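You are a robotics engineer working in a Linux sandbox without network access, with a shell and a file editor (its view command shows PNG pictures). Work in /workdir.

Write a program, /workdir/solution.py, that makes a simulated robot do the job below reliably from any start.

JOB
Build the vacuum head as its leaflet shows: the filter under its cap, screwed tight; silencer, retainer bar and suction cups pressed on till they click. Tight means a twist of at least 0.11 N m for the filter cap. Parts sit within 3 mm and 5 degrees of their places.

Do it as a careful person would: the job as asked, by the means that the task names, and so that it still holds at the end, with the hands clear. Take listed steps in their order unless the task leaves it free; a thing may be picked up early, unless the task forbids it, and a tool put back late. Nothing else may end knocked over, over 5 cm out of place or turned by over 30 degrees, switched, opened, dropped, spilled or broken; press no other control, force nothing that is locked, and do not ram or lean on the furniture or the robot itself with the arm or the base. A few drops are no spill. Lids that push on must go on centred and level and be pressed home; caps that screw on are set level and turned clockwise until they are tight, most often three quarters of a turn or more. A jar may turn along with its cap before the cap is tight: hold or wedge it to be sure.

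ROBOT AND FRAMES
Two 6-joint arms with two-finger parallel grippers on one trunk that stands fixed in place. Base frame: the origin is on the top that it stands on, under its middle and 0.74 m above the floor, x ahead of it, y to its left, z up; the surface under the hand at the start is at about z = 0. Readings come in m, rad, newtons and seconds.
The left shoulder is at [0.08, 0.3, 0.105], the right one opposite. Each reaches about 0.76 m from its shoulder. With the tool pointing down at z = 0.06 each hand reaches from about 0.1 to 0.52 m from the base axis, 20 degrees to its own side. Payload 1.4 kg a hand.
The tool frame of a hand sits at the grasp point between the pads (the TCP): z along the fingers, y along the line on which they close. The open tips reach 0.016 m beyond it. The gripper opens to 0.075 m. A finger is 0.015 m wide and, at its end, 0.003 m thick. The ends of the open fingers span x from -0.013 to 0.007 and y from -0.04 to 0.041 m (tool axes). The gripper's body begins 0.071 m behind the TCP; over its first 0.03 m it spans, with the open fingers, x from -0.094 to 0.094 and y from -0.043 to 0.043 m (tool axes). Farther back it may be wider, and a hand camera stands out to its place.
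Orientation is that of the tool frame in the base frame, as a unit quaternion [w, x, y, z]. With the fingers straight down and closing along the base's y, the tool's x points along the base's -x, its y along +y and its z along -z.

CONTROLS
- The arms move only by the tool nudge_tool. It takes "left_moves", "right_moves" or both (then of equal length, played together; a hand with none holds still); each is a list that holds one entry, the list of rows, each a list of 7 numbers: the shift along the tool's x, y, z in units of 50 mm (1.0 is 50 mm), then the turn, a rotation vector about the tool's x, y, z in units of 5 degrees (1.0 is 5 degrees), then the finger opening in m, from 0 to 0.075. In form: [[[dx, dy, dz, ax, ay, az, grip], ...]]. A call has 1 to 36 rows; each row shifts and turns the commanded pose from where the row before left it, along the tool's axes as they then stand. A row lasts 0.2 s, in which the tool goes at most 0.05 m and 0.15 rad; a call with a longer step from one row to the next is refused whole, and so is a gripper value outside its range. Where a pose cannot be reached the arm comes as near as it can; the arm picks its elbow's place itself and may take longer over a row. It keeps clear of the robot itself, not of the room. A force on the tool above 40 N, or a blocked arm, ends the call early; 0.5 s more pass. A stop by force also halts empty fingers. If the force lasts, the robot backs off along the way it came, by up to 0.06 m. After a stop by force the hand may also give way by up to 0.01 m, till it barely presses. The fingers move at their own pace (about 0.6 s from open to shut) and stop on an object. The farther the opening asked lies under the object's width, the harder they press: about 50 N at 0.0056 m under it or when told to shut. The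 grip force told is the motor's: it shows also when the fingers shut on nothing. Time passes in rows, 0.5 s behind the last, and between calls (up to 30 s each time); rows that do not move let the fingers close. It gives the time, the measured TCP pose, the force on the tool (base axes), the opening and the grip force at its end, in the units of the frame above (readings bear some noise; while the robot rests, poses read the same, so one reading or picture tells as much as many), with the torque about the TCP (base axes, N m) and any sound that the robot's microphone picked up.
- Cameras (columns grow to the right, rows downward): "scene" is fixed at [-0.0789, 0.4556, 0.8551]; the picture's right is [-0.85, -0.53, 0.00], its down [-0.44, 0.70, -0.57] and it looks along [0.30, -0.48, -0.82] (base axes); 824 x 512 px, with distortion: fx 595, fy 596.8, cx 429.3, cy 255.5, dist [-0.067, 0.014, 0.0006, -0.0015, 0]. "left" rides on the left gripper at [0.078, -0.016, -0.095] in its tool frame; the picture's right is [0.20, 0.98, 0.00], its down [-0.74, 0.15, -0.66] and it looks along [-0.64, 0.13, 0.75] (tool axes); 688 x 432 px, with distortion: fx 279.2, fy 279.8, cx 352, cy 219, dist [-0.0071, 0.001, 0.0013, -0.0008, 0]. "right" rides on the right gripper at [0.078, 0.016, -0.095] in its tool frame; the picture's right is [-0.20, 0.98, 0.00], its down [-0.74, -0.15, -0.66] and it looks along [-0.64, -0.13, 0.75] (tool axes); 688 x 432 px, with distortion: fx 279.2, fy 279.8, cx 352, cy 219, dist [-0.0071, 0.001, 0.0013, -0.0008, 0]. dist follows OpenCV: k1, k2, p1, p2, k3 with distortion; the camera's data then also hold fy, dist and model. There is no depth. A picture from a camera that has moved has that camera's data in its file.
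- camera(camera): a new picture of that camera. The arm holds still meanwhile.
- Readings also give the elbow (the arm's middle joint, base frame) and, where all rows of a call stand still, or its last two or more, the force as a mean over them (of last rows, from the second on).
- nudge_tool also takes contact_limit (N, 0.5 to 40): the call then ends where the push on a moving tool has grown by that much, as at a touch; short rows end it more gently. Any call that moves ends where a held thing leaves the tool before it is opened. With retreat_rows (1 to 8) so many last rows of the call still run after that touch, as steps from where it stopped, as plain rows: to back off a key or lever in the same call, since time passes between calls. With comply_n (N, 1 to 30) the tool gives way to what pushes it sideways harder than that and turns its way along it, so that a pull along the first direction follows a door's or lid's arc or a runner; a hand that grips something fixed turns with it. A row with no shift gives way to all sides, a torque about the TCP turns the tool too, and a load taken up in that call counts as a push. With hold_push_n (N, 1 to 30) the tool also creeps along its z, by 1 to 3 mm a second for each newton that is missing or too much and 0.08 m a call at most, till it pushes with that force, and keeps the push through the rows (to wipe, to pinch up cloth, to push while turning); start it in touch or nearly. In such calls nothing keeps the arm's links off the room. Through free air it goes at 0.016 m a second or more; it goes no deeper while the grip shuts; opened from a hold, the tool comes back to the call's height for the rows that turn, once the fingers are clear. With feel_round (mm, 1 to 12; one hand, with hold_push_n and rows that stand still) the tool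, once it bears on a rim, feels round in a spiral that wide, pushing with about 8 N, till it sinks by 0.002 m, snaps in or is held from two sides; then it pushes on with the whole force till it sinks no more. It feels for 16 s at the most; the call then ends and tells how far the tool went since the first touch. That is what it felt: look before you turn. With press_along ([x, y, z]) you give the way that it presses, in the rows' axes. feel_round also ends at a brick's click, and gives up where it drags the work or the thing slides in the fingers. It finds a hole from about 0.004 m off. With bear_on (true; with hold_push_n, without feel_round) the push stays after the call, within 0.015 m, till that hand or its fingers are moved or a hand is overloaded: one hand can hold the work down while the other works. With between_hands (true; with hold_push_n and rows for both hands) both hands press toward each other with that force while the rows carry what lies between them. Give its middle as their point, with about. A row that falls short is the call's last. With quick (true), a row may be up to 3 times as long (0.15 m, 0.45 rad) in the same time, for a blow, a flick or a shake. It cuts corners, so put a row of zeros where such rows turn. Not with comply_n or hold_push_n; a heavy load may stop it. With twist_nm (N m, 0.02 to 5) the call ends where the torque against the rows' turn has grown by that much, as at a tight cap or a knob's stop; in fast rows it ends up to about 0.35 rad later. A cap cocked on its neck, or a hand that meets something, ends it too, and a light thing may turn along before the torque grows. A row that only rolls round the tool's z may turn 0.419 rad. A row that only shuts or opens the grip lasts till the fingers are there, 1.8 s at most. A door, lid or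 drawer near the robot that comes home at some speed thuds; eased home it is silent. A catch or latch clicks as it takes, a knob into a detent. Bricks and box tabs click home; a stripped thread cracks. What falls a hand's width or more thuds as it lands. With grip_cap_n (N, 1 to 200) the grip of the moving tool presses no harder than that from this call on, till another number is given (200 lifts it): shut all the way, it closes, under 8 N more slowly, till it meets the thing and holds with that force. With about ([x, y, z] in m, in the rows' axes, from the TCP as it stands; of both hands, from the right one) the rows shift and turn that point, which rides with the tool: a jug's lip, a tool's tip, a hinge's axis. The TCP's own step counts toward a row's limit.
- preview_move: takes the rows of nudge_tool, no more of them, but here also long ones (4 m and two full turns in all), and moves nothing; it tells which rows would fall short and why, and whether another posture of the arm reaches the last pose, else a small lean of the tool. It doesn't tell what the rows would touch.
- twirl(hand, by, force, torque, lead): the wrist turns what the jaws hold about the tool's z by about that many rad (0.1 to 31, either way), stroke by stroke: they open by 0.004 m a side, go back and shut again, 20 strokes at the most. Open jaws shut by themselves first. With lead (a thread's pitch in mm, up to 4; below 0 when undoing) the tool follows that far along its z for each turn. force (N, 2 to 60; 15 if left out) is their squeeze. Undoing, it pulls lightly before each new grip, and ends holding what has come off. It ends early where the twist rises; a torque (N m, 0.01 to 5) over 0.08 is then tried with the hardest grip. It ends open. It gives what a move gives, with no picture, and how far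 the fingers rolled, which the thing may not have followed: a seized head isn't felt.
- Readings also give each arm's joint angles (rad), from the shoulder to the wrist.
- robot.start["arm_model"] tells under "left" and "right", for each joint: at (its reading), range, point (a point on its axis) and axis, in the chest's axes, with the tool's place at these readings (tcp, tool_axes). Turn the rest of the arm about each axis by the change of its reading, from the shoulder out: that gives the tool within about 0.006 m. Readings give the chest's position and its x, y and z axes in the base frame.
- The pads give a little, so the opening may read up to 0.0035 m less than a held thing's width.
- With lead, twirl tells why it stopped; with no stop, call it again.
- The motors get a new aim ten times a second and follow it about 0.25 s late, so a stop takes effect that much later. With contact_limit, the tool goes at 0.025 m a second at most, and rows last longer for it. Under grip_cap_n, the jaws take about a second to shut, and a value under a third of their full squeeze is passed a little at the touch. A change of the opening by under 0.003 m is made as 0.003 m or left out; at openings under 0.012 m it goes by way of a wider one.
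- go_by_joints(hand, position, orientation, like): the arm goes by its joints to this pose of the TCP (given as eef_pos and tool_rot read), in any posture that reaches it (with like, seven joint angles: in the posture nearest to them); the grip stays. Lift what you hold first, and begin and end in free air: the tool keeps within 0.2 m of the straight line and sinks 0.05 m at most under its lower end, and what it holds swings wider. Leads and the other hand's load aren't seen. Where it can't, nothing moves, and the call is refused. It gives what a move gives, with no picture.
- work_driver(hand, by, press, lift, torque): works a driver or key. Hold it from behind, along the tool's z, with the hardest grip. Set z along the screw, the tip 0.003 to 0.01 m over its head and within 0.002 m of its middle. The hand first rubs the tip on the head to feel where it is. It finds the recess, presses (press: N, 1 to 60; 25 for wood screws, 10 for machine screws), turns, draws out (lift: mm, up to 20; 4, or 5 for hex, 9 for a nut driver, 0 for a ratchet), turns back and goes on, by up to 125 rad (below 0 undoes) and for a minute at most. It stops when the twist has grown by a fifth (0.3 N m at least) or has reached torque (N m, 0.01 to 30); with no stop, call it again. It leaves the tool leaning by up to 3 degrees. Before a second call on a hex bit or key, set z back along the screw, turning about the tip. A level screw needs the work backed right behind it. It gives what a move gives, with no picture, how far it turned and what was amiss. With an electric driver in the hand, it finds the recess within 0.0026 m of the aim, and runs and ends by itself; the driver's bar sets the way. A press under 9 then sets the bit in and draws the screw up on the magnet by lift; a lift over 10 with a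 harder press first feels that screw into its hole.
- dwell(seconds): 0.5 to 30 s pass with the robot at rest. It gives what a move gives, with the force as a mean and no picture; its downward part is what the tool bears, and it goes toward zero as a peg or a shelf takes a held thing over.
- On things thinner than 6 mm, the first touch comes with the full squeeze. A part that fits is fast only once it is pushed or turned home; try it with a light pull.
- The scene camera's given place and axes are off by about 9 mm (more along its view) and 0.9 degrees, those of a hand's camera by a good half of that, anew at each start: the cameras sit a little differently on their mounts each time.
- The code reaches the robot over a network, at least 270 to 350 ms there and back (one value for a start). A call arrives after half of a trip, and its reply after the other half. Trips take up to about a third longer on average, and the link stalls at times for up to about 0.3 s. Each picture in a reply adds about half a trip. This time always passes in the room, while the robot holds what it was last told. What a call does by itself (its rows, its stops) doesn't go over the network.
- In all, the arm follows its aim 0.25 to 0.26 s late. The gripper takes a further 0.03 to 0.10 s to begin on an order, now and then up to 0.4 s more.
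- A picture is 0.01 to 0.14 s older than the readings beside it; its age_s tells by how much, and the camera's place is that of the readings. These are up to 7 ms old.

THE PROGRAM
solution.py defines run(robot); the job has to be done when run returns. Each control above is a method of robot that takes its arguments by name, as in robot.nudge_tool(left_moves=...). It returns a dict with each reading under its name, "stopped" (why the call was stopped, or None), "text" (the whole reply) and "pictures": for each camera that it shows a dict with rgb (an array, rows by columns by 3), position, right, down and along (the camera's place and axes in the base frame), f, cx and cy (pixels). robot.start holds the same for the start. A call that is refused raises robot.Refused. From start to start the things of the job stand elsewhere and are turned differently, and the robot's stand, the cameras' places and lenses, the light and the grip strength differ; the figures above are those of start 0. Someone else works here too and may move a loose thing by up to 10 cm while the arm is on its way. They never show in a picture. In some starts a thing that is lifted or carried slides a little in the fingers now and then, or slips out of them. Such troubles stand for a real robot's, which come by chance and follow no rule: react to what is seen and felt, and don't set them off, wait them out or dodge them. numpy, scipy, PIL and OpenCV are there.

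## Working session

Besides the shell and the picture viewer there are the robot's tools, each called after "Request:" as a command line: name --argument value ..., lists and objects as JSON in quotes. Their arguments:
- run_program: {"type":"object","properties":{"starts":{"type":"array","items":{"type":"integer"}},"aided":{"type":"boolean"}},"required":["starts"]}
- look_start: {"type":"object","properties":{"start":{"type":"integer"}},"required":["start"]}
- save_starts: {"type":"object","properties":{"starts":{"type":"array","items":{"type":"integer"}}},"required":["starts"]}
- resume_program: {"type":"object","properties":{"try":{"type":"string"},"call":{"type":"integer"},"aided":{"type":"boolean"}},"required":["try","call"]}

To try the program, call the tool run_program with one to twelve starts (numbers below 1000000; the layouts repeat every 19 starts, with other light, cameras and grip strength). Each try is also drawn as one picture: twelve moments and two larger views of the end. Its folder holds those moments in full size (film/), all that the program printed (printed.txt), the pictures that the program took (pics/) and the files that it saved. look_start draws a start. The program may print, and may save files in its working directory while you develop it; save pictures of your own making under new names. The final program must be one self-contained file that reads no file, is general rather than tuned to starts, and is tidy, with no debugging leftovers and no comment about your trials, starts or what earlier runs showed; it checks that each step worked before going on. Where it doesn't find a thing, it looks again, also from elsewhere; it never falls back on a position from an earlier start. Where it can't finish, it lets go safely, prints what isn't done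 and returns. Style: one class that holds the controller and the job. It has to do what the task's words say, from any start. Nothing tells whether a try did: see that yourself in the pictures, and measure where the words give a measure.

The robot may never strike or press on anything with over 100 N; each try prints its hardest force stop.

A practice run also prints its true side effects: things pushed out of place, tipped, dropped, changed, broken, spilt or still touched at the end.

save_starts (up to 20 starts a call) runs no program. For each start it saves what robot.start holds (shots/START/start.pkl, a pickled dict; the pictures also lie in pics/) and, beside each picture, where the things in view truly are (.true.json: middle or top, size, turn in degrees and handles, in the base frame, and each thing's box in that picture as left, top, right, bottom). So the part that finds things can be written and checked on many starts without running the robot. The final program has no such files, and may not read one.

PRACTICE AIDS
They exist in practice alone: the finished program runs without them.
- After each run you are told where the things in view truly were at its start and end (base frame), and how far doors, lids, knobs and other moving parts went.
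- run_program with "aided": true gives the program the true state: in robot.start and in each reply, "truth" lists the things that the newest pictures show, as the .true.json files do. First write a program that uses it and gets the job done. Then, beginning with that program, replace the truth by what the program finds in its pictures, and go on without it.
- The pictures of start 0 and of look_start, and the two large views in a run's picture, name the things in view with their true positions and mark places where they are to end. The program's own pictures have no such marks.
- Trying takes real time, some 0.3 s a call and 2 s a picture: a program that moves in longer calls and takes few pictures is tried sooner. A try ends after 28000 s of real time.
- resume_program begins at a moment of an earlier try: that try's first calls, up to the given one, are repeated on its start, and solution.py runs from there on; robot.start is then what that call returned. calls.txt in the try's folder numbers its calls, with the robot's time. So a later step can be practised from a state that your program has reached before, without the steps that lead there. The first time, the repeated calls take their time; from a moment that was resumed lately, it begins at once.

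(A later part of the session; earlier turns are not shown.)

```bash
cd /workdir; cat src/a_geom.py src/b_vision.py
```

```text
"""Builds the vacuum head: filter, cap, silencer, four stems, retainer bar, four suction cups.

Poses are 4x4 matrices. The world is the base frame with the table top at z = 0. The arms' readings are
calibrated against pictures of the body, and parts are located by fitting their outlines to the pictures.
"""
from contextlib import suppress
from functools import lru_cache
from itertools import chain, dropwhile, product
from types import SimpleNamespace as Record

import cv2
import numpy as np
from scipy.spatial import ConvexHull
from scipy.spatial.transform import Rotation

MM = 0.001
DEG = np.pi / 180
UP = np.array([0.0, 0.0, 1.0])
SIDE = {"left": 1, "right": -1}
OTHER = {"left": "right", "right": "left"}


def require(condition, setback):
    """Ends the present attempt at a step unless the condition holds."""
    if not condition:
        raise RuntimeError(setback)


def changed(record, **changes):
    """A copy of the record with some entries changed."""
    return Record(**{**vars(record), **changes})


# ---------------------------------------------------------------- geometry

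def unit(vector):
    return vector / np.maximum(np.linalg.norm(vector, axis=-1, keepdims=True), 1e-12)


def shift(x=0.0, y=0.0, z=0.0):
    """The pose, or stack of poses, of a translation."""
    offset = np.stack(np.broadcast_arrays(x, y, z), -1)
    pose = np.tile(np.eye(4), offset.shape[:-1] + (1, 1))
    pose[..., :3, 3] = offset
    return pose


def turn(axis, angle):
    """The pose, or stack of poses, of a rotation about the axis 'x', 'y' or 'z'."""
    i, j = {"x": (1, 2), "y": (2, 0), "z": (0, 1)}[axis]
    pose = np.tile(np.eye(4), np.shape(angle) + (1, 1))
    pose[..., i, i] = pose[..., j, j] = np.cos(angle)
    pose[..., j, i] = np.sin(angle)
    pose[..., i, j] = -np.sin(angle)
    return pose


def to_pose(step):
    """The pose of a shift and a rotation vector, given as six numbers."""
    step = np.asarray(step, float)
    pose = shift(step[..., 0], step[..., 1], step[..., 2])
    pose[..., :3, :3] = Rotation.from_rotvec(step[..., 3:]).as_matrix()
    return pose


def to_step(pose):
    """The shift and rotation vector of a pose, as six numbers."""
    return np.concatenate([pose[..., :3, 3], Rotation.from_matrix(pose[..., :3, :3]).as_rotvec()], -1)


def inverse(pose):
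    return np.linalg.inv(pose)


def apply(pose, points):
    """Carries points by a pose, or by each of a stack of poses."""
    return np.asarray(points) @ np.swapaxes(pose[..., :3, :3], -1, -2) + (
        pose[:3, 3] if pose.ndim == 2 else pose[..., None, :3, 3])


def axis_pose(point, axis):
    """A pose at the point with its z along the axis."""
    z = unit(np.asarray(axis, float))
    x = unit(np.cross([0.0, 1.0, 0.0] if abs(z[2]) > 0.9 else UP, z))
    pose = shift(*point)
    pose[:3, :3] = np.c_[x, np.cross(z, x), z]
    return pose


def level(pose, height):
    """The upright pose at that height with the place and heading of this one."""
    return shift(*pose[:2, 3], height) @ turn("z", np.arctan2(pose[1, 0], pose[0, 0]))


def righted(pose, axis):
    """The pose, turned about its origin by as little as brings its z onto the axis."""
    swing = unit(np.cross(pose[:3, 2], axis)) * angle_between(pose[:3, 2], axis)
    return to_pose([*pose[:3, 3], *swing]) @ shift(*-pose[:3, 3]) @ pose


def between(start, end, count):
    """So many evenly spaced poses on the straight way from start to end, the end among them."""
    shares = np.arange(1, count + 1)[:, None] / count
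    return start @ to_pose(shares * to_step(inverse(start) @ end))


def angle_between(a, b):
    return np.arccos(np.clip(np.sum(unit(a) * unit(b), -1), -1, 1))


def hull(points):
    """The convex solid round the points, as rows (normal, offset) of its faces."""
    return np.unique(ConvexHull(points).equations.round(6), axis=0)


def corners(xs, ys, zs):
    return np.array(list(product(xs, ys, zs)), float)


def prism(radius, low, high, x=0.0, y=0.0):
    """The corners of an upright many-sided prism round a cylinder."""
    angles = np.arange(10) * np.pi / 5
    ring = radius / np.cos(np.pi / 10) * np.c_[np.cos(angles), np.sin(angles)] + [x, y]
    return np.array([[*point, z] for point in ring for z in (low, high)])


def placed(pose, solid):
    return solid @ inverse(pose)


def distance_to(solid, points):
    """A lower bound of the points' distances from a solid; below zero inside it."""
    return (points @ solid[:, :3].T + solid[:, 3]).max(-1)


def hidden(points, eye, solids):
    """Which points have one of the solids between them and the eye."""
    covered = np.zeros(len(points), bool)
    for solid in solids:
        near, far = points @ solid[:, :3].T + solid[:, 3], solid[:, :3] @ eye + solid[:, 3]
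        cross = near / np.where(near == far, 1e-12, near - far)
        enter = np.where(near > 0, np.where(far > 0, 1.0, cross), 0.0).max(1)
        leave = np.where(far > 0, np.where(near > 0, 0.0, cross), 1.0).min(1)
        covered |= enter < leave
    return covered


# ---------------------------------------------------------------- arm

SHOULDER = (0.06, 0.3, 0.105)
SHOULDER_OFFSET, UPPER_ARM, FOREARM, FOREARM_BEND, WRIST = 0.02, 0.264, 0.2523, 0.2405, 0.074
WRIST_TO_TCP = shift(0.044, 0.0, 0.1662)
JOINT_LOW = np.array([-2.0, -1.53, 0.04, -1.53, -1.53, -2.05])
JOINT_HIGH = np.array([2.0, 2.05, 3.05, 1.53, 1.53, 2.05])
JOINT_STIFFNESS = np.array([300.0, 300.0, 300.0, 10.0, 10.0, 10.0])  # N m for each rad


def arm_frames(hand, joints):
    """The frames of shoulder, elbow, forearm's end, wrist and tool for (stacks of) six joint angles."""
    q = np.moveaxis(np.asarray(joints), -1, 0)
    shoulder = (shift(SHOULDER[0], SHOULDER[1] * SIDE[hand], SHOULDER[2]) @ turn("z", q[0])
                @ shift(SHOULDER_OFFSET) @ turn("y", q[1]))
    elbow = shoulder @ shift(z=UPPER_ARM) @ turn("y", q[2] - FOREARM_BEND)
    end = elbow @ shift(z=FOREARM) @ turn("y", q[3] + FOREARM_BEND)
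    wrist = end @ shift(z=WRIST) @ turn("x", q[4])
    return shoulder, elbow, end, wrist, wrist @ turn("z", q[5]) @ WRIST_TO_TCP


def arm_joints(hand, tool):
    """The joint angles for (stacks of) tool poses, and how far they stay inside their ranges."""
    wrist = tool @ inverse(WRIST_TO_TCP)
    x, y, z = np.moveaxis(wrist[..., :3, 3] - np.multiply(SHOULDER, [1, SIDE[hand], 1]), -1, 0)
    swing = np.arctan2(y, x)
    axes = turn("z", -swing) @ wrist
    pitch = (np.arctan2(axes[..., 0, 2], axes[..., 2, 2]) + np.pi / 2) % (2 * np.pi) - np.pi / 2
    out, up = np.hypot(x, y) - SHOULDER_OFFSET - WRIST * np.sin(pitch), z - WRIST * np.cos(pitch)
    cosine = (out ** 2 + up ** 2 - UPPER_ARM ** 2 - FOREARM ** 2) / (2 * UPPER_ARM * FOREARM)
    bend = np.arccos(np.clip(cosine, -1, 1))
    lean = np.arctan2(out, up) - np.arctan2(FOREARM * np.sin(bend), UPPER_ARM + FOREARM * np.cos(bend))
    joints = np.stack([swing, lean, bend + FOREARM_BEND, pitch - lean - bend - FOREARM_BEND,
                       -np.arcsin(np.clip(axes[..., 1, 2], -1, 1)),
                       np.arctan2(axes[..., 1, 0], axes[..., 1, 1])], -1)
    slack = np.minimum(joints - JOINT_LOW, JOINT_HIGH - joints).min(-1)
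    return joints, np.minimum(np.minimum(slack, 3 * (0.95 - cosine)), 5 * (np.hypot(x, y) - 0.07))


def true_tool(hand, joints, errors):
    """Where the tool truly is, given the errors of the joints' zeros, stiffness, arm's stand and hand."""
    shoulder, elbow, end, wrist, tool = arm_frames(hand, joints)
    weights = [(elbow, 1.2), (end, 0.9), (wrist, 0.4), (tool @ shift(-0.04, 0, -0.12), 0.7)]
    load = np.zeros(np.shape(joints))
    for k, (frame, axis) in enumerate([(shoulder, 1), (elbow, 1), (end, 1), (wrist, 0)]):
        lever = sum(mass * (place[..., :3, 3] - frame[..., :3, 3]) for place, mass in weights[k:])
        load[..., k + 1] = -9.81 * np.cross(frame[..., :3, axis], lever)[..., 2]
    stand = shift(SHOULDER[0], SHOULDER[1] * SIDE[hand])
    bent = arm_frames(hand, joints + errors[:6] + errors[6:12] * load)[-1]
    return stand @ to_pose(errors[12:18]) @ inverse(stand) @ bent @ to_pose(errors[18:])


ARM_ERROR_SPREAD = np.r_[[0.03] * 6, 1e-6, 0.002, 0.003, 0.01, 0.02, 1e-6,
                         [0.006] * 3, [0.01] * 3, [0.0007] * 3, [0.005] * 3]


# ---------------------------------------------------------------- pictures

ANY, DARK, BRIGHT = np.zeros(3), np.full(3, -0.33), np.full(3, 0.33)
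BRASS, BLUE = np.array([0.25, 0.35, -0.6]), np.array([-0.55, 0.0, 0.55])
GREEN, ORANGE = np.array([-0.45, 0.8, -0.35]), np.array([0.6, -0.3, -0.3])


def make_view(picture):
    """A picture with its lens data and the camera's pose as read."""
    axes = np.array([picture["right"], picture["down"], picture["along"]], float).T
    pose = shift(*picture["position"])
    pose[:3, :3] = Rotation.from_matrix(axes).as_matrix()
    return Record(rgb=cv2.GaussianBlur(np.asarray(picture["rgb"], np.uint8), (0, 0), 0.6), pose=pose,
                  focal=np.array([picture["f"], picture.get("fy", picture["f"])]),
                  centre=np.array([picture["cx"], picture["cy"]]),
                  dist=np.array(picture.get("dist", np.zeros(5)), float), blockers=[])


def project(view, points):
    """The pixels of world points; those behind or far beside the camera land outside the picture."""
    local = (points - view.pose[:3, 3]) @ view.pose[:3, :3]
    depth = np.maximum(local[..., 2], 1e-3)
    x, y = np.clip(local[..., 0] / depth, -2, 2), np.clip(local[..., 1] / depth, -2, 2)
    k1, k2, p1, p2, k3 = view.dist
    r = x * x + y * y
    gain = 1 + r * (k1 + r * (k2 + r * k3))
    return view.centre + view.focal * np.stack([x * gain + 2 * p1 * x * y + p2 * (r + 2 * x * x),
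                                                y * gain + p1 * (r + 2 * y * y) + 2 * p2 * x * y], -1)


def inside(view, pixels, border=3):
    return np.all((pixels > border) & (pixels < np.array(view.rgb.shape[1::-1]) - 1 - border), -1)


def sample(image, pixels, how=cv2.INTER_LINEAR):
    """The image's values at a two-dimensional array of pixels."""
    values = cv2.remap(image, pixels.astype(np.float32), None, how, borderMode=cv2.BORDER_REPLICATE)
    return values.astype(np.float32)


def circle_edge(x, y, z, radius, count):
    """Points, tangents and outward directions of a level circle."""
    angles = (np.arange(count) + 0.5) * 2 * np.pi / count
    outward = np.c_[np.cos(angles), np.sin(angles), np.zeros(count)]
    return np.array([x, y, z]) + radius * outward, np.cross(UP, outward), outward


def box_edge(xs, ys, z, spacing):
    """Points, tangents and outward directions of a level rectangle."""
    loop = corners(xs, ys, [z])[[0, 2, 3, 1, 0]]
    points, tangents = [], []
    for start, end in zip(loop, loop[1:]):
        count = max(2, int(np.linalg.norm(end - start) / spacing))
        points.append(np.linspace(start, end, count + 2)[1:-1])
        tangents.append(np.tile(unit(end - start), (count, 1)))
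    return np.vstack(points), np.vstack(tangents), np.cross(np.vstack(tangents), UP)


def edge_model(edges, solids=()):
    """Joins (edge, look, side) entries; side 1 keeps the edge where it faces the eye, -1 where it faces away."""
    points, tangents, outward = (np.vstack([edge[k] for edge, _, _ in edges]) for k in range(3))
    looks = np.vstack([np.tile(look, (len(edge[0]), 1)) for edge, look, _ in edges])
    sides = np.concatenate([np.full(len(edge[0]), side) for edge, _, side in edges])

    def outline(eye):
        facing = np.sum(unit(eye - points) * outward, 1)
        keep = ((sides == 0) | (sides * facing > 0.08)) & ~hidden(points, eye, solids)
        normals = np.cross(points - eye, tangents)
        normals *= np.sign(np.sum(normals * outward, 1))[:, None]
        return points[keep], normals[keep], looks[keep]

    return outline


def visible_outline(view, outline, pose):
    """The outline's points that the view can show: (points, pixels, picture normals, pixel gradients, looks)."""
    local = inverse(view.pose) @ pose
    points, normals, looks = outline(inverse(local)[:3, 3])
    world = apply(pose, points)
    pixels = project(view, world)
    keep = inside(view, pixels, 5) & ~hidden(world, view.pose[:3, 3], view.blockers)
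    across = (normals @ local[:3, :3].T)[:, :2]
    length = np.maximum(np.linalg.norm(across, axis=1), 1e-12)
    slopes = normals * (view.focal[0] / (length * np.maximum(apply(local, points)[:, 2], 1e-3)))[:, None]
    return points[keep], pixels[keep], unit(across)[keep], slopes[keep], looks[keep]


def contrast(inner, outer, looks):
    """How clearly the colour changes from inner to outer in the way that the looks expect, from 0 to 1."""
    change = np.log(inner + 12) - np.log(outer + 12)
    expected = np.where(looks.any(-1), np.sum(change * looks, -1), np.abs(change).mean(-1))
    return np.clip(expected / 0.2, 0, 1)


def find_edges(view, pixels, across, looks, reach):
    """Seeks an edge along each normal; gives the offsets in pixels and the edges' clearness."""
    steps = np.arange(-reach - 2, reach + 2.1, 0.5)
    line = pixels[:, None] + steps[:, None] * across[:, None]
    along = 0.8 * across[:, None, ::-1] * [1, -1]
    colours = np.maximum(sum(sample(view.rgb, line + k * along, cv2.INTER_CUBIC) for k in (-1, 0, 1)) / 3, 0)
    slope = np.linalg.norm(colours[:, 4:-2] - colours[:, 2:-4], axis=2)
    before, peak, after = slope[:, :-2], slope[:, 1:-1], slope[:, 2:]
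    clear = contrast(colours[:, 1:-7], colours[:, 7:-1], looks[:, None]) * ((peak >= before) & (peak > after))
    offsets = steps[4:-4] + 0.25 * (after - before) / np.maximum(2 * peak - before - after, 1e-6)
    merit = clear * peak ** 0.3 * np.exp(-0.5 * (steps[4:-4] / reach) ** 2)
    best = np.arange(len(pixels)), merit.argmax(1)
    return np.clip(offsets[best], -reach, reach), np.where(clear[best] > 0.2, clear[best], 0.0)


def fit_outline(views, outline, guess, spread, reaches, start=None, wobble=1e-5):
    """Fits a thing's pose to its edges in the views.

    spread is the guess's uncertainty in the thing's axes and wobble that of each camera's place. The result has
    the pose, the information that the pictures gave on it, the share of the outline that was found (quality)
    and the number of its points in view (count).
    """
    pose = guess if start is None else start
    prior = np.diag(np.r_[np.asarray(spread, float), 0.25, np.full(3 * len(views), wobble)] ** -2.0)
    drift = np.zeros(len(prior))
    result = Record(pose=pose, information=np.zeros((6, 6)), quality=0.0, count=0)
    for reach in reaches:
        found = []
        for k, view in enumerate(views):
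            own = slice(7 + 3 * k, 10 + 3 * k)
            points, pixels, across, slopes, looks = visible_outline(view, outline, pose @ shift(*drift[own]))
            if len(points):
                rows = np.c_[slopes, np.cross(points, slopes), np.ones(len(points)),
                             np.zeros((len(points), 3 * len(views)))]
                rows[:, own] = slopes
                found.append((rows, *find_edges(view, pixels, across, looks, reach)))
        if not found:
            break
        rows, offsets, clear = (np.concatenate(column) for column in zip(*found))
        drift[:6], step = to_step(inverse(guess) @ pose), np.zeros(len(prior))
        for scale in np.geomspace(reach, max(0.4, reach / 6), 6):
            weights = clear / (1 + ((offsets - rows @ step) / scale) ** 2) ** 2 / max(0.7, reach / 3) ** 2
            normal = rows.T @ (weights[:, None] * rows) + prior
            step = np.linalg.solve(normal, rows.T @ (weights * offsets) - prior @ drift)
        pose = pose @ to_pose(step[:6])
        drift[7:] += step[7:]
        near = np.abs(offsets - rows @ step) < 0.7 + 0.0002 * np.linalg.norm(rows[:, :3], axis=1)
        result = Record(pose=pose, count=len(rows), quality=float(np.mean(near & (clear > 0))),
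                        information=np.linalg.inv(np.linalg.inv(normal)[:6, :6]) - prior[:6, :6])
    return result


def slide_onto_edges(view, outline, pose, reach):
    """Shifts a pose across the view, by up to reach pixels, to where its outline meets most edges."""
    points, pixels, across, _, looks = visible_outline(view, outline, pose)
    if len(points) < 10:
        return pose
    moves = corners(np.arange(-reach, reach + 1, 1.5), np.arange(-reach, reach + 1, 1.5), [0])[:, :2]
    spots = pixels + moves[:, None]
    scores = contrast(sample(view.rgb, spots - 2.5 * across), sample(view.rgb, spots + 2.5 * across), looks).sum(1)
    depth = apply(inverse(view.pose) @ pose, points)[:, 2].mean()
    return shift(*view.pose[:3, :2] @ (moves[scores.argmax()] / view.focal * depth)) @ pose
```

```bash
cd /workdir; cat src/c_hand.py src/d_body.py
```

```text
# ---------------------------------------------------------------- hand

FULL_OPENING = 0.075
MOUNT = {"left": to_pose([0.078, -0.0163, -0.0945, -0.5995, -0.4879, 1.3045]),
         "right": to_pose([0.078, 0.0163, -0.0945, -0.514, -0.6327, 1.6896])}
FINGER_BACK = MM * np.array([(6.3, 3.3, 11.4), (6.3, 5.3, 0.5), (6.5, 7.9, -13.7), (6.5, 14.7, -29.8),
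                             (6.7, 19.3, -41.4), (6.3, 22.8, -48.6)])
FINGER_SLOPE = MM * np.array([(2.1, 0.1, 15.7), (-5, 0.1, 15.5), (-17.3, 0.1, 1.6), (-26.2, 0.7, -8.2),
                              (-39, 1.5, -22.7), (-51, 2.3, -36.1)])
FINGER_SECTIONS = MM * np.array([(-5, 3, 2.5, 16), (-9, 6.5, 3.5, 11), (-31, 6.5, 8, -14), (-76, 6.5, 25, -60),
                                 (-90, 6.5, 25, -76)])  # least x, greatest x, thickness, z
FINGERTIP = 0.016


def finger_outline(opening):
    edges = []
    for side, (line, outward) in product((1, -1), ((FINGER_BACK, 1), (FINGER_SLOPE, -1))):
        line = (line + [0, opening / 2, 0]) * [1, side, 1]
        for start, end in zip(line, line[1:]):
            edge = (np.linspace(start, end, 11)[1::2], np.tile(unit(end - start), (5, 1)),
                    np.tile([0, side * outward, 0.3], (5, 1)))
            edges.append((edge, DARK, 0))
    return edge_model(edges)


def beads(start, end, radius, spacing):
    """A row of balls (x, y, z, radius) from start to end."""
    count = int(np.linalg.norm(np.subtract(end, start)) / spacing) + 2
    return np.c_[np.linspace(start, end, count), np.full(count, radius)]


@lru_cache(maxsize=None)
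def hand_shape(hand, opening_mm):
    """The hand in the tool frame: convex solids, and balls along its edges."""
    solids, balls = [], []
    for side in (1, -1):
        rings = [corners([low, high], [opening_mm * MM / 2, opening_mm * MM / 2 + thick], [z]) * [1, side, 1]
                 for low, high, thick, z in FINGER_SECTIONS]
        for first, second, spacing in zip(rings, rings[1:], (0.01, 0.007, 0.016, 0.02)):
            balls += [beads(a, b, 0.0, spacing)[:-1] for a, b in zip(first, second)]
        balls += [beads(rings[-1][k], rings[-1][k + 2], 0.0, 0.025) for k in (0, 1)]
        solids += [hull(np.vstack(rings[:3])), hull(np.vstack(rings[2:]))]
    palm = corners([-0.094, 0.007], [-0.048, 0.048], [-0.105, -0.071])
    solids += [hull(palm), hull(prism(0.036, -0.2, -0.1, x=-0.044))]
    balls += [beads(palm[k], palm[k + step], 0.0, 0.025) for k, step in ((1, 2), (5, 2), (0, 2), (4, 2))]
    balls += [beads((-0.044, 0, -0.125), (-0.044, 0, -0.17), 0.036, 0.03)]
    camera = MOUNT[hand][:3, 3] - 0.008 * MOUNT[hand][:3, 2]
    return Record(solids=solids, edges=np.vstack(balls),
                  camera=np.vstack([[*camera, 0.019], beads(camera, (-0.02, 0, -0.13), 0.009, 0.018)[1:]]))


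def move_balls(pose, balls):
    centres = apply(pose, balls[:, :3])
    return np.concatenate([centres, np.broadcast_to(balls[:, 3:], centres.shape[:-1] + (1,))], -1)


def link_balls(hand, joints):
    """Balls that cover the arm's links, for (stacks of) joint angles."""
    shoulder, elbow, end, _, _ = arm_frames(hand, joints)
    return np.concatenate([move_balls(shoulder, beads((0, 0, 0.1), (0, 0, UPPER_ARM), 0.05, 0.06)),
                           move_balls(elbow, beads((0, 0, 0.05), (0, 0, FOREARM), 0.045, 0.06)),
                           move_balls(end, np.array([[0, 0, WRIST, 0.04], [-0.05, 0, WRIST, 0.04]]))], -2)


def ball_gap(first, second):
    """The least gap between each of a stack of ball sets and one other set."""
    squares = ((first[..., :3] ** 2).sum(-1)[..., None] + (second[:, :3] ** 2).sum(-1)
               - 2 * first[..., :3] @ second[:, :3].T)
    return (np.sqrt(np.maximum(squares, 0)) - first[..., 3:] - second[:, 3]).min((-1, -2))


def solid_gap(balls, solids):
    """The least gap between each of a stack of ball sets and the solids."""
    return np.min([(distance_to(solid, balls[..., :3]) - balls[..., 3]).min(-1) for solid in solids], 0)


def hand_gaps(first, second, poses):
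    """The gaps between the fingers, and between the rest, of two hands with the second at poses in the first."""
    fingers, bodies = [], [ball_gap(move_balls(poses, second.camera), first.camera)]
    for fixed, moved, carry in ((first, second, poses), (second, first, inverse(poses))):
        edges = move_balls(carry, moved.edges)
        fingers.append(solid_gap(edges, fixed.solids[:4]))
        bodies += [solid_gap(edges, fixed.solids[4:]), solid_gap(move_balls(carry, moved.camera), fixed.solids)]
    return np.min(fingers, 0), np.min(bodies, 0)


def hand_pose(point, heading, pitch):
    """The tool at a point, its fingers leaning by pitch from straight down toward the compass heading."""
    return shift(*point) @ turn("z", heading) @ turn("y", np.pi - pitch)


def row_size(start, end, stride):
    """The step between two poses, as a share of what one row may cover."""
    step = to_step(inverse(start) @ end)
    return max(np.linalg.norm(step[:3]) / stride, np.linalg.norm(step[3:]) / min(0.135, 6 * stride))


FIXTURES = np.vstack([beads((0.06, 0.3, 0.03), (0.06, 0.3, 0.12), 0.055, 0.04),
                      beads((0.06, -0.3, 0.03), (0.06, -0.3, 0.12), 0.055, 0.04),
                      beads((0.0, 0.0, 0.03), (0.0, 0.0, 0.3), 0.065, 0.06)])


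# ---------------------------------------------------------------- body and boards

TOP = 0.065
STEM_HOLES = [(x * MM, -0.031) for x in (-42, -14, 14, 42)]
SILENCER_HOLE, COLLAR = (0.040, 0.031), (-0.036, 0.031)
PADS = [(-0.0667, -0.0557), (0.0557, 0.0667)]
PAD_YS, PAD_TOP, COLLAR_TOP = (-0.0445, -0.0177), 0.0695, 0.077
BODY_SOLIDS = [hull(corners([-0.085, 0.085], [-0.07, 0.07], [-0.01, 0.012])),
               hull(corners([-0.07, 0.07], [-0.055, 0.055], [0, TOP])), hull(prism(0.0127, 0.06, COLLAR_TOP, *COLLAR)),
               *[hull(corners(xs, PAD_YS, [0.06, PAD_TOP])) for xs in PADS]]
BODY_OUTLINE = edge_model(
    [(box_edge((-0.0702, 0.0702), (-0.0552, 0.0552), TOP, 0.004), ANY, 0),
     (box_edge((-0.0702, 0.0702), (-0.0552, 0.0552), 0.0255, 0.007), BRIGHT, 1),
     (box_edge((-0.085, 0.085), (-0.07, 0.07), 0.0108, 0.006), DARK, -1),
     *[(circle_edge(*hole, TOP, 0.0052, 14), DARK, 0) for hole in STEM_HOLES],
     (circle_edge(*SILENCER_HOLE, TOP, 0.0061, 16), DARK, 0),
     (circle_edge(*COLLAR, COLLAR_TOP, 0.01265, 28), BRASS, -1), (circle_edge(*COLLAR, TOP, 0.01265, 28), BRASS, 1),
     (circle_edge(*COLLAR, COLLAR_TOP, 0.00925, 20), DARK, 0),
     *[(box_edge(xs, PAD_YS, z, 0.004), DARK, side) for xs in PADS for z, side in ((PAD_TOP, -1), (TOP, 1))]],
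    [hull(corners([-0.0695, 0.0695], [-0.0545, 0.0545], [0.027, 0.0645])), hull(prism(0.0115, 0.06, 0.0765, *COLLAR)),
     *[hull(corners(np.add(xs, [MM, -MM]), np.add(PAD_YS, [MM, -MM]), [0.06, 0.069])) for xs in PADS]])

CELL = 0.002
GRID = np.stack(np.meshgrid(np.arange(0.04, 0.58, CELL), np.arange(-0.62, 0.62, CELL), indexing="ij"), -1)


def level_picture(view, height):
    """The view laid out on the grid at that height, and where on it the view sees well."""
    points = np.dstack([GRID, np.full(GRID.shape[:2], height)])
    pixels = project(view, points)
    eye = view.pose[:3, 3]
    coarse = points[::2, ::2]
    covered = hidden(coarse.reshape(-1, 3), eye, view.blockers).reshape(coarse.shape[:2]).astype(np.uint8)
    covered = cv2.resize(cv2.dilate(covered, np.ones((3, 3))), GRID.shape[1::-1], interpolation=cv2.INTER_NEAREST)
    return sample(view.rgb, pixels), inside(view, pixels) & (covered == 0) & (unit(eye - points)[..., 2] > 0.3)


def best_placements(score_at, angles, count):
    """The best level poses for a score map that depends on the angle, each well apart from the better ones."""
    peaks = []
    for angle in angles:
        scores = score_at(angle)
        cell = np.unravel_index(scores.argmax(), scores.shape)
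        peaks.append((scores[cell], shift(*GRID[cell]) @ turn("z", angle)))
    chosen = []
    for _, pose in sorted(peaks, key=lambda peak: -peak[0]):
        if all(np.linalg.norm(to_step(inverse(other) @ pose) * [1, 1, 1, 0, 0, 0.1]) > 0.015 for other in chosen):
            chosen.append(pose)
    return chosen[:count]


def gathered(image, spots, angle):
    """For each cell, the sum of the image at the spots turned by the angle round it."""
    offsets = np.rint(np.asarray(spots) @ turn("z", angle)[:2, :2].T / CELL).astype(int)
    return sum(np.roll(image, -offset, (0, 1)) for offset in offsets)


def body_guesses(view):
    """Level poses at which the pattern of the body's top shows in a view."""
    rgb, seen = level_picture(view, TOP + 0.003)
    logs = np.log(rgb + 12)
    light = logs.mean(2)
    spots = np.clip(cv2.morphologyEx(light, cv2.MORPH_BLACKHAT, np.ones((11, 11))) / 0.5, 0, 1) * seen
    plain = cv2.blur(np.where(seen, 0.3 - spots - (light < np.median(light[seen]) - 0.3), 0), (3, 3))
    spots = cv2.blur(cv2.dilate(spots, np.ones((3, 3))), (3, 3))
    colour = logs @ BRASS
    brass = cv2.blur(np.clip((colour - np.median(colour[seen])) / 0.3, 0, 1) * seen, (9, 9))
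    marks = STEM_HOLES + [SILENCER_HOLE] + [(np.mean(xs), y) for xs in PADS for y in (-0.039, -0.023)]
    blank = [(x, y) for x in (-0.045, -0.015, 0.015, 0.045) for y in (-0.012, 0.006)] + [(0, 0.03), (0.015, 0.04)]
    return best_placements(lambda angle: gathered(spots, marks, angle) + gathered(plain, blank, angle)
                           + 4 * gathered(brass, [COLLAR], angle), np.arange(0, 360, 4) * DEG, 4)
```

```bash
cd /workdir; cat src/e_parts.py src/f_find.py
```

```text
# ---------------------------------------------------------------- parts

def meets_profile(profile, points, eye):
    """Which lines of sight through the points meet the round solid with this (z, radius) profile."""
    (low, radius), (rise, growth) = profile[:-1].T, np.diff(profile, axis=0).T
    slope = growth / np.maximum(rise, 1e-9)
    x, y, z = points.T[:, :, None]
    dx, dy, dz = unit(points - eye).T[:, :, None]
    dz = np.where(np.abs(dz) < 1e-6, 1e-6, dz)
    ends = np.sort([(low - z) / dz, (low + rise - z) / dz], 0)
    width, widening = radius + slope * (z - low), slope * dz
    a, b = dx * dx + dy * dy - widening ** 2, x * dx + y * dy - width * widening
    t = np.array([*ends, np.clip(-b / np.maximum(a, 1e-9), *ends)])
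    return ((a * t * t + 2 * b * t + x * x + y * y - width ** 2 < 0).any(0) & (rise > 0)).any(1)


def round_outline(profile, look, holes=()):
    """The silhouette of a round part about its z, and the dark holes (z, radius, facing) in its ends."""
    rims = [circle_edge(0, 0, z, radius, 12 + int(radius / 0.0006)) for z, radius in profile]
    rim_points, rim_tangents, rim_outward = (np.vstack([rim[k] for rim in rims]) for k in range(3))
    sides = np.array([(*point, (end[1] - start[1]) / (end[0] - start[0])) for start, end in zip(profile, profile[1:])
                      for point in np.linspace(start, end, int((end[0] - start[0]) / 0.002) + 2)[1:-1]] * 2)
    heights, radii, slopes = sides.T
    flanks = np.repeat([1, -1], len(sides) // 2)
    hole_edges = [(circle_edge(0, 0, z, radius, 10 + int(radius / MM)), z, facing) for z, radius, facing in holes]

    def outline(eye):
        cosine = (radii + slopes * (eye[2] - heights)) / max(np.hypot(eye[0], eye[1]), 1e-9)
        angles = np.arctan2(eye[1], eye[0]) + flanks * np.arccos(np.clip(cosine, -1, 1))
        outward = np.c_[np.cos(angles), np.sin(angles), np.zeros(len(angles))]
        real = np.abs(cosine) < 1
        points = np.vstack([rim_points, (radii[:, None] * outward + heights[:, None] * UP)[real]])
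        normals = np.vstack([np.cross(rim_points - eye, rim_tangents), (outward - slopes[:, None] * UP)[real]])
        normals = unit(normals * np.sign(np.sum(normals * np.vstack([rim_outward, outward[real]]), 1))[:, None])
        keep = ~meets_profile(profile, points + 0.0002 * normals, eye)
        found = [(points[keep], normals[keep], np.tile(look, (keep.sum(), 1)))]
        for (points, tangents, outward), z, facing in hole_edges:
            if facing * unit(eye - z * UP)[2] > 0.45:
                normals = np.cross(points - eye, tangents)
                found.append((points, normals * np.sign(np.sum(normals * outward, 1))[:, None],
                              np.tile(DARK * look.any(), (len(points), 1))))
        return tuple(np.vstack(column) for column in zip(*found))

    return outline


def fit_part(views, kind, pose, axes, spread, wobble, reaches=(8, 6, 4, 3, 2, 2)):
    """Fits a part's pose; spread is its uncertainty at its middle, along and round the axes of another pose."""
    frame = shift(*middle_of(kind, pose) - axes[:3, 3]) @ axes
    inner = inverse(frame) @ pose
    back = inverse(inner)

    def outline(eye):
        points, normals, looks = kind.outline(apply(back, eye))
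        return apply(inner, points), normals @ back[:3, :3], looks

    fit = fit_outline(views, outline, frame, spread, reaches, wobble=wobble)
    fit.pose = fit.pose @ inner
    return fit


def middle_of(kind, pose):
    return pose[..., :3, 3] + kind.length / 2 * pose[..., :3, 2]


def ring_balls(radius, z, x=0.0, y=0.0):
    points = circle_edge(x, y, z, radius, int(radius / 0.001) + 3)[0]
    return np.c_[points, np.zeros(len(points))]


def side_grasps(candidates, balls):
    """Yields (tool pose, width, overlap) for the (tool pose, width, contact line) in which the pads hold enough."""
    for pose, width, (start, end) in candidates:
        solids = hand_shape("left", round(width / MM)).solids
        line = apply(inverse(pose), np.linspace(start, end, 60)) + [0, width / 2 + MM, 0]
        overlap = np.mean(distance_to(solids[0], line) < 0) * np.linalg.norm(np.subtract(end, start))
        if overlap > 0.0075 and solid_gap(move_balls(inverse(pose), balls), solids) > -0.0008:
            yield pose, width, min(overlap, 0.018)


def end_grasps(length):
    """Yields the grasps that hold a round part between its two ends."""
    for roll, depth in product((-90, 90), (0.005, 0.008, 0.011)):
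        yield hand_pose((0, 0, length / 2), 0.0, 90 * DEG) @ turn("z", roll * DEG) @ shift(0.002, 0, -depth), length, 0.0


def grasp_table(grasps):
    poses, widths, overlaps = (np.array(column) for column in zip(*grasps))
    return Record(poses=poses, widths=widths, overlaps=overlaps)


def outside(solids, points, margin=0.0):
    """Which points are farther than the margin from all the solids."""
    return np.all([distance_to(solid, points) > margin for solid in solids], 0)


def scatter(solids, balls):
    """Random points inside the solids, and random points of a shell round them."""
    points = np.random.default_rng(0).uniform(balls[:, :3].min(0) - 0.015, balls[:, :3].max(0) + 0.015, (12000, 3))
    return points[~outside(solids, points, -MM)], points[outside(solids, points, 0.002) & ~outside(solids, points, 0.007)]


def round_kind(name, look, squeeze, profile, zones, holes=(), two_ended=False, lit_depth=1.0):
    """A round part with z from its lower end; zones (low, high, radius) may be gripped. All in mm."""
    profile, zones = np.array(profile) * MM, np.array(zones) * MM
    length = profile[-1, 0]
    heights = np.arange(0.004, length, 0.005)
    radii = np.min([np.interp(heights + offset, *profile.T) for offset in (-0.002, 0, 0.002)], 0)
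    balls = np.vstack([np.c_[np.outer(heights, UP), np.min([radii, heights, length - heights], 0)],
                       *[ring_balls(radius, z) for z, radius in profile[[0, profile[:, 1].argmax(), -1]]]])
    candidates = [(hand_pose(height * UP, 0.0, tilt * DEG) @ shift(0.001, 0, -depth), 2 * radius, (low * UP, high * UP))
                  for (low, high, radius), tilt, depth in product(zones, range(-165, 181, 15), (0.003, 0.0105))
                  for height in np.arange(low + 0.002, high, 0.004)]
    solids = [hull(prism(max(first[1], second[1]), first[0], second[0]))
              for first, second in zip(profile, profile[1:]) if second[0] - first[0] > 0.002]
    return Record(name=name, look=look, squeeze=squeeze, press_squeeze=squeeze * 1.5, length=length, radius=profile[:, 1].max(), balls=balls, solids=solids,
                  outline=round_outline(profile, look, [(z * MM, r * MM, facing) for z, r, facing in holes]),
                  grasps=grasp_table([*side_grasps(candidates, balls), *end_grasps(length)]), turns=turn("z", np.arange(24) * 15 * DEG),
                  round=True, two_ended=two_ended, template=scatter(solids, balls), lit_depth=lit_depth)


def bar_kind():
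    xs, ys, length = (-0.067, 0.067), (-0.016, 0.016), 0.011
    balls = np.vstack([beads((-0.063, y, z), (0.063, y, z), 0.004, 0.009) for y in (-0.012, 0, 0.012)
                       for z in (0.004, 0.007)])
    candidates = [(hand_pose((x, 0, 0.005), 0.0, tilt * DEG) @ shift(0.001, 0, -depth), 0.032,
                   ((xs[0], 0, 0.006), (xs[1], 0, 0.006)))
                  for x, tilt, depth in product(np.arange(-4, 5) * 0.014, range(-45, 46, 15), (0.007, 0.0105))]
    outline = edge_model([(box_edge(xs, ys, length, 0.004), ORANGE, -1), (box_edge(xs, ys, 0.0, 0.004), ORANGE, 1),
                          *[(circle_edge(x, 0, length, 0.0066, 14), DARK, 0) for x, _ in STEM_HOLES]])
    grasps, solids = grasp_table(side_grasps(candidates, balls)), [hull(corners(xs, ys, [0, length]))]
    grasps.overlaps -= 0.5 * np.abs(apply(grasps.poses, [[0, 0, 0.009]])[:, 0, 0])
    return Record(name="retainer bar", look=ORANGE, squeeze=45, press_squeeze=60, length=length, radius=0.069, balls=balls,
                  outline=outline, solids=solids, template=scatter(solids, balls), lit_depth=1.0,
                  grasps=grasps, turns=turn("z", np.array([0, np.pi])),
                  round=False, two_ended=True)


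FILTER = round_kind("filter", ANY, 18, [(0, 8), (1, 9), (33, 9), (34, 8)], [(1, 33, 9)],
                    [(0, 8.4, -1), (34, 8.4, 1)], two_ended=True, lit_depth=0.009)
CAP = round_kind("filter cap", GREEN, 22, [(0, 16.6), (38.2, 16.6), (41, 13.8)], [(0, 38, 16.6)], [(0, 13, -1)])
SILENCER = round_kind("silencer", DARK, 35, [(0, 4.7), (1, 5.7), (11, 5.7), (11, 9.5), (43.4, 9.5), (44.9, 8)],
                      [(11, 43, 9.7), (0, 11, 5.7)])
STEM = round_kind("stem", BRASS, 35, [(0, 4.1), (0.8, 4.9), (15, 4.9), (15, 8.5), (17.6, 8.5), (17.6, 6), (43.9, 6),
                                  (45.4, 4.8), (45.4, 3.5), (51.6, 3.5), (52.9, 2.5)], [(18, 44, 6), (1, 15, 4.9)])
CUP = round_kind("suction cup", BLUE, 18, [(0, 8.1), (9.6, 8.1), (11.8, 10.3), (14.4, 8.1), (16.9, 10.3), (19.4, 8.1),
                                       (24, 10.6)], [(11, 24, 10.4), (0, 10, 8.1)])
BAR = bar_kind()


def step(kind, place, height, entry, rest=0.0, snaps=False):
    """A part's seat on the body. The part meets its mate entry above the seat, and rests loosely at rest above it."""
    return Record(kind=kind, seat=shift(*place, height), entry=entry, rest=rest, snaps=snaps)


STEPS = [step(FILTER, COLLAR, TOP, 0.012), step(CAP, COLLAR, TOP, 0.034, 0.005),
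         step(SILENCER, SILENCER_HOLE, 0.054, 0.011, 0.0015, True),
         *[step(STEM, hole, 0.05, 0.015) for hole in STEM_HOLES],
         step(BAR, (0, STEM_HOLES[0][1]), PAD_TOP, 0.0335, 0.0015, True),
         *[step(CUP, hole, 0.0954, 0.0076, 0.0045, True) for hole in STEM_HOLES]]

SLAB = hull(corners([-0.1, 0.1], [-0.07, 0.07], [-0.01, 0.008]))
SLAB_EDGES = [(box_edge((-0.1, 0.1), (-0.07, 0.07), 0.008, 0.008), ANY, 0),
              (box_edge((-0.055, 0.055), (-0.0675, -0.056), 0.008, 0.006), BRIGHT, 0)]
LABEL = hull(corners([-0.055, 0.055], [-0.0675, -0.056], [0, 0.016]))
RACK = hull(corners([-0.09, 0.09], [-0.04, -0.016], [0, 0.026]))
STEM_BOARD = Record(
    solids=[SLAB, RACK], dark_spots=[(x, -0.028) for x in np.arange(-0.08, 0.081, 0.016)],
    balls=np.vstack([beads((x, 0.012, 0.011), (x, 0.058, 0.011), 0.0035, 0.006) for x in (-0.028, 0.028)]),
    outline=edge_model(SLAB_EDGES + [(box_edge((-0.09, 0.09), (-0.04, -0.016), 0.026, 0.006), ANY, 0)],
                       [RACK + [0, 0, 0, MM]]))
PINS = [(x, -0.028) for x in (-0.072, -0.024, 0.024, 0.072)]
CUP_BOARD = Record(
    solids=[SLAB], dark_spots=PINS + [(x + dx, 0.032) for x in (-0.064, 0.064) for dx in (-0.008, 0, 0.008)],
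    balls=np.vstack([ring_balls(0.012, 0.012, -0.064, 0.032) + [0, 0, 0, 0.003], [[0.064, 0.032, 0.01, 0.01]],
                     ring_balls(0.008, 0.018, 0.064, 0.032) + [0, 0, 0, 0.0025], [[*pin, 0.012, 0.0035] for pin in PINS]]),
    outline=edge_model(SLAB_EDGES + [(circle_edge(-0.064, 0.032, 0.014, 0.0135, 40), DARK, -1),
                                     (circle_edge(0.064, 0.032, 0.02, 0.01, 40), DARK, -1)]))


# ---------------------------------------------------------------- finding things

VOXEL = 0.004
VOXELS = np.stack(np.meshgrid(np.arange(0.08, 0.56, VOXEL), np.arange(-0.56, 0.56, VOXEL),
                              np.arange(VOXEL / 2, 0.072, VOXEL), indexing="ij"), -1).astype(np.float32)
# Shades are logarithms of lightness, of red over green and of yellow over blue, all relative to the table's.
SHADES = {"filter": (0.55, 0.05, 0.06), "filter cap": (-0.42, -0.5, 0.11), "silencer": (-0.75, 0.0, 0.0),
          "stem": (-0.4, 0.22, 0.95), "retainer bar": (-0.24, 0.78, 0.8), "suction cup": (-0.43, -0.44, -0.72),
          "teal": (-0.28, -0.42, -0.19), "table": (0.0, 0.0, 0.0), "plate": (-0.64, -0.1, -0.2)}
TO_SHADE = np.array([[1 / 3, 1, 0.5], [1 / 3, -1, 0.5], [1 / 3, 0, -1]], np.float32)


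def pixel_weights(view):
    """How much every fourth pixel tells about the bench: nothing if it shows a blocker, most if it looks down."""
    eye, pixels = view.pose[:3, 3], np.dstack(np.meshgrid(*(np.arange(2, size, 4) for size in view.rgb.shape[1::-1])))
    rays = np.dstack([(pixels - view.centre) / view.focal, np.ones(pixels.shape[:2])]) @ view.pose[:3, :3].T
    floor = eye + rays * (0.008 - eye[2]) / np.minimum(rays[..., 2:], -0.05)
    covered = hidden(floor.reshape(-1, 3), eye, view.blockers).reshape(floor.shape[:2]).astype(np.uint8)
    return np.maximum(-unit(rays)[..., 2] - 0.25, 0) * (cv2.dilate(covered, np.ones((3, 3))) == 0)


def with_shades(views):
    """Yields the views of one camera with each pixel's lightness and the number of its nearest shade."""
    pictures = [np.log(view.rgb + np.float32(12)) @ TO_SHADE for view in views]
    cast = np.median([picture[::8, ::8] for picture in pictures], (0, 1, 2))
    for view, picture in zip(views, pictures):
        shades = picture - cast
        grey = (np.abs(shades[2::4, 2::4, 1:]).max(-1) < 0.1) & (pixel_weights(view) > 0.2)
        shades[..., 0] -= np.median(shades[2::4, 2::4, 0][grey]) if grey.any() else 0
        light = np.clip(shades[..., 0], -0.5, 0.5)
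        around = cv2.medianBlur(np.uint8(np.clip(shades[2::4, 2::4, 0] * 100 + 128, 0, 255)), 25)
        shades[..., 0] -= np.maximum(cv2.resize((around - np.float32(128)) / 100, light.shape[::-1]), -0.3)
        distances = [(shades - np.float32(shade)) ** 2 @ np.float32([0.15, 1, 1]) for shade in SHADES.values()]
        yield changed(view, light=light, shades=np.argmin(distances, 0).astype(np.uint8))


def vote(views):
    """For each shade, the share of the views that show it at each voxel; under "light", the mean lightness."""
    points = VOXELS.reshape(-1, 3)
    sums = np.zeros((len(points), len(SHADES) + 2), np.float32)
    for view in views:
        pixels = project(view, points)
        seen = np.flatnonzero(inside(view, pixels))
        column, row = np.rint(pixels[seen]).astype(int).T
        weight = pixel_weights(view)[row // 4, column // 4]
        sums[seen, view.shades[row, column]] += weight
        sums[seen, -2] += weight * view.light[row, column]
        sums[seen, -1] += weight
    shares = (sums[:, :-1] / (sums[:, -1:] + 0.3)).T.reshape(-1, *VOXELS.shape[:3])
    return dict(zip([*SHADES, "light"], shares))


def voxel_values(volume, points):
    cells = np.clip(np.rint((points - VOXELS[0, 0, 0]) / VOXEL).astype(int), 0, np.array(volume.shape) - 1)
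    return volume[cells[..., 0], cells[..., 1], cells[..., 2]]


def carved(volume, solids, margin):
    """The volume with nothing left in and near the solids."""
    volume, cells = volume.copy(), np.nonzero(volume)
    volume[cells] *= outside(solids, VOXELS[cells], margin)
    return volume


def nearest_views(views, point, count):
    """The views that show a point best."""
    seen = [view for view in views if inside(view, project(view, point), 12)
            and not hidden(point[None], view.pose[:3, 3], view.blockers)[0]]
    return sorted(seen, key=lambda view: np.linalg.norm(view.pose[:3, 3] - point))[:count]


def find_leaflets(votes):
    """The half-space behind the leaflets, from their bright lower edge."""
    poses = np.array([shift(x) @ turn("z", yaw * DEG) for x in np.arange(0.38, 0.55, 0.002) for yaw in range(-5, 6)])
    front, behind = (voxel_values(votes["light"], apply(poses, corners(xs, np.arange(-0.4, 0.4, 0.01), [0])))
                     for xs in ([-0.004, -0.008], [0.002, 0.006]))
    return placed(poses[(behind - front).sum(1).argmax()], np.array([[-0.82, 0.0, 0.572, -0.002]]))


def find_cloth(votes, leaflets):
    """Solids round the folded shirts, which are teal or as yellow as brass."""
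    layer = ((votes["stem"] + votes["teal"])[..., 5] > 0.6) & outside([leaflets], VOXELS[..., 5, :])
    layer = cv2.morphologyEx(cv2.morphologyEx(layer.astype(np.uint8), cv2.MORPH_CLOSE, np.ones((3, 3))),
                             cv2.MORPH_OPEN, np.ones((9, 9)))
    count, patches = cv2.connectedComponents(layer)
    flats = [VOXELS[patches == k, 0, :2] for k in range(1, count)]
    return [hull(np.vstack([np.c_[flat, np.full(len(flat), z)] for z in (-0.01, 0.028)]))
            for flat in flats if len(flat) * VOXEL ** 2 > 0.003]


def find_boards(votes, views, solids):
    """The boards that show outside the solids, found by their bright labels and their outlines."""
    points = np.dstack([GRID, np.full(GRID.shape[:2], 0.007)])
    light = voxel_values(votes["light"], points)
    detail = np.clip(light - cv2.blur(light, (25, 25)), -0.2, 0.2) * outside(solids, points, 0.005)
    label = [(x, -0.062) for x in np.arange(-0.05, 0.051, 0.01)]
    edges = [(x, y) for x in (-0.103, 0.103) for y in (-0.05, 0, 0.05)] + [(x, -0.073) for x, _ in label[::2]]
    boards, kinds = [], [STEM_BOARD, CUP_BOARD]
    while kinds:
        guesses = best_placements(lambda angle: 1.5 * gathered(detail, label, angle) - gathered(
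            detail, edges + kinds[0].dark_spots, angle), np.arange(0, 360, 3) * DEG, 4)
        fits = [(fit_outline(nearest_views(views, guess[:3, 3] + 0.01 * UP, 6), kind.outline, guess @ turn("z", yaw),
                             [0.005, 0.005, 0.001, 0.005, 0.005, 0.05], (8, 5, 3, 2), wobble=0.0007), k)
                for guess, yaw, (k, kind) in product(guesses, (0, np.pi), enumerate(kinds))]
        fit, k = max(fits, key=lambda pair: pair[0].quality)
        if fit.quality < 0.45:
            break
        boards.append(Record(kind=kinds.pop(k), pose=level(fit.pose, 0.0), quality=[round(f.quality,2) for f,_ in fits]))
        detail *= outside([placed(boards[-1].pose, SLAB)], points)
    return boards


def resting_poses(kind):
    """The ways in which a part may stand, lie or lean on the table or a board, its middle over the origin."""
    attitudes, bases = turn("z", np.arange(0, 180, 6) * DEG), (0, 0.007, 0.014)
    if kind.round:
        attitudes, bases = np.concatenate([
            turn("z", np.arange(0, 360 if tilt % 180 else 1, 15) * DEG) @ turn("x", tilt * DEG)
            for tilt in (0, 60, 75, 90, 105, 120, 180) if tilt <= 90 or not kind.two_ended]), (0, 0.009)
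    poses = attitudes @ shift(z=-kind.length / 2)
    balls = move_balls(poses, kind.balls)
    return np.concatenate([shift(z=base - (balls[..., 2] - balls[..., 3]).min(1)) @ poses for base in bases])


def template(kind, pose):
    """Points inside a part, where it shows its shade, and points of a shell round them."""
    points = [apply(pose, spots) for spots in kind.template]
    lowest = max(points[0][:, 2].max() - kind.lit_depth, 0.0)
    return [spots[spots[:, 2] > lowest][:80] for spots in points]


def template_scores(share, kind, poses):
    """For each pose, shifted to each column of voxels, by how much the votes inside exceed those round it."""
    rim, (rows, columns, _) = 22, share.shape
    padded = np.pad(np.moveaxis(share, 2, 0), [(0, 2), (rim, rim), (rim, rim)])
    scores = np.zeros((len(poses), rows, columns), np.float32)
    for score, pose in zip(scores, poses):
        for points, sign in zip(template(kind, pose), (1, -1)):
            cells = np.rint(points / VOXEL + [rim, rim, -0.5]).astype(int)
            score += sign * sum(padded[z, x:x + rows, y:y + columns] for x, y, z in cells) / len(cells)
    return scores


def painted(view, kind):
    """The view with the pixels of the kind's shade in a colour that fits its look, and all others grey."""
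    colour = np.uint8(128 + 120 * (kind.look if kind.look.any() else BRIGHT))
    rgb = np.where((view.shades == list(SHADES).index(kind.name))[..., None], colour, np.uint8(128))
    return changed(view, rgb=cv2.GaussianBlur(rgb, (0, 0), 1.2))


def best_fit(kind, starts, views):
    """The best fit of a part from one of the poses, either way round, or from a little along its axis."""
    masks = [painted(view, kind) for view in views]

    def refined(pose, rough=True):
        lean = 0.02 if abs(pose[2, 2]) > 0.99 else 0.2
        spread = [0.005, 0.005, 0.004, lean, lean, 0.2]
        if rough:
            pose = fit_part(masks, kind, pose, np.eye(4), spread, 0.0007, (10, 6, 4)).pose
        return fit_part(views, kind, pose, np.eye(4), spread, 0.0007, (4, 3, 2))

    ways = [np.eye(4), shift(z=kind.length) @ turn("x", np.pi)][:1 if kind.two_ended else 2]
    fits = [refined(pose @ way) for pose, way in product(starts, ways)]
    best = max(fits, key=lambda fit: fit.quality)
    if best.quality < 0.8:
        fits += [refined(best.pose @ way @ shift(z=along * MM), False)
                 for way, along in product(ways, (-14, -10, -6, -3, 0, 3, 6, 10, 14))]
        fits.append(refined(max(fits, key=lambda fit: fit.quality * fit.count).pose, False))
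    most = max(fit.count for fit in fits)
    return max(fits, key=lambda fit: fit.quality * (fit.count / max(most, 1)) ** 0.3)


def find_parts(kind, share, views, count):
    """Fits of up to count parts of a kind to the votes for its shade and to the views."""
    attitudes = resting_poses(kind)
    scores, columns = template_scores(share, kind, attitudes), VOXELS[..., 0, :2]
    found = []
    for _ in range(count + 4):
        if scores.max() < 0.1 or sum(fit.quality + fit.peak > 1.15 for fit in found) == count:
            break
        near = np.linalg.norm(columns - columns.reshape(-1, 2)[scores.max(0).argmax()], axis=-1) < 0.013
        poses = shift(*columns[near][scores[:, near].argmax(1)].T) @ attitudes
        starts = []
        for pose in poses[np.argsort(-scores[:, near].max(1) - (np.abs(poses[:, 2, 2]) > 0.99))]:
            if all(abs(pose[:3, 2] @ other[:3, 2]) < 0.85 for other in starts):
                starts.append(pose)
        scores[:, near] = 0
        fit = best_fit(kind, starts[:4], nearest_views(views, middle_of(kind, starts[0]), 7))
        inner, shell = template(kind, fit.pose)
        if not len(inner):
            continue
        fit.support = voxel_values(share, inner).mean()
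        fit.peak = fit.support - voxel_values(share, shell).mean()
        if fit.quality > 0.45 and fit.peak > 0.15 and fit.quality + fit.peak > 0.85:
            found.append(fit)
            share = carved(share, [placed(fit.pose, solid) for solid in kind.solids], 0.002)
            scores[:, np.linalg.norm(columns[..., None, :] - inner[:, :2], axis=-1).min(-1) < 0.008] = 0
    return sorted(found, key=lambda fit: -fit.quality - fit.peak)[:count]
```

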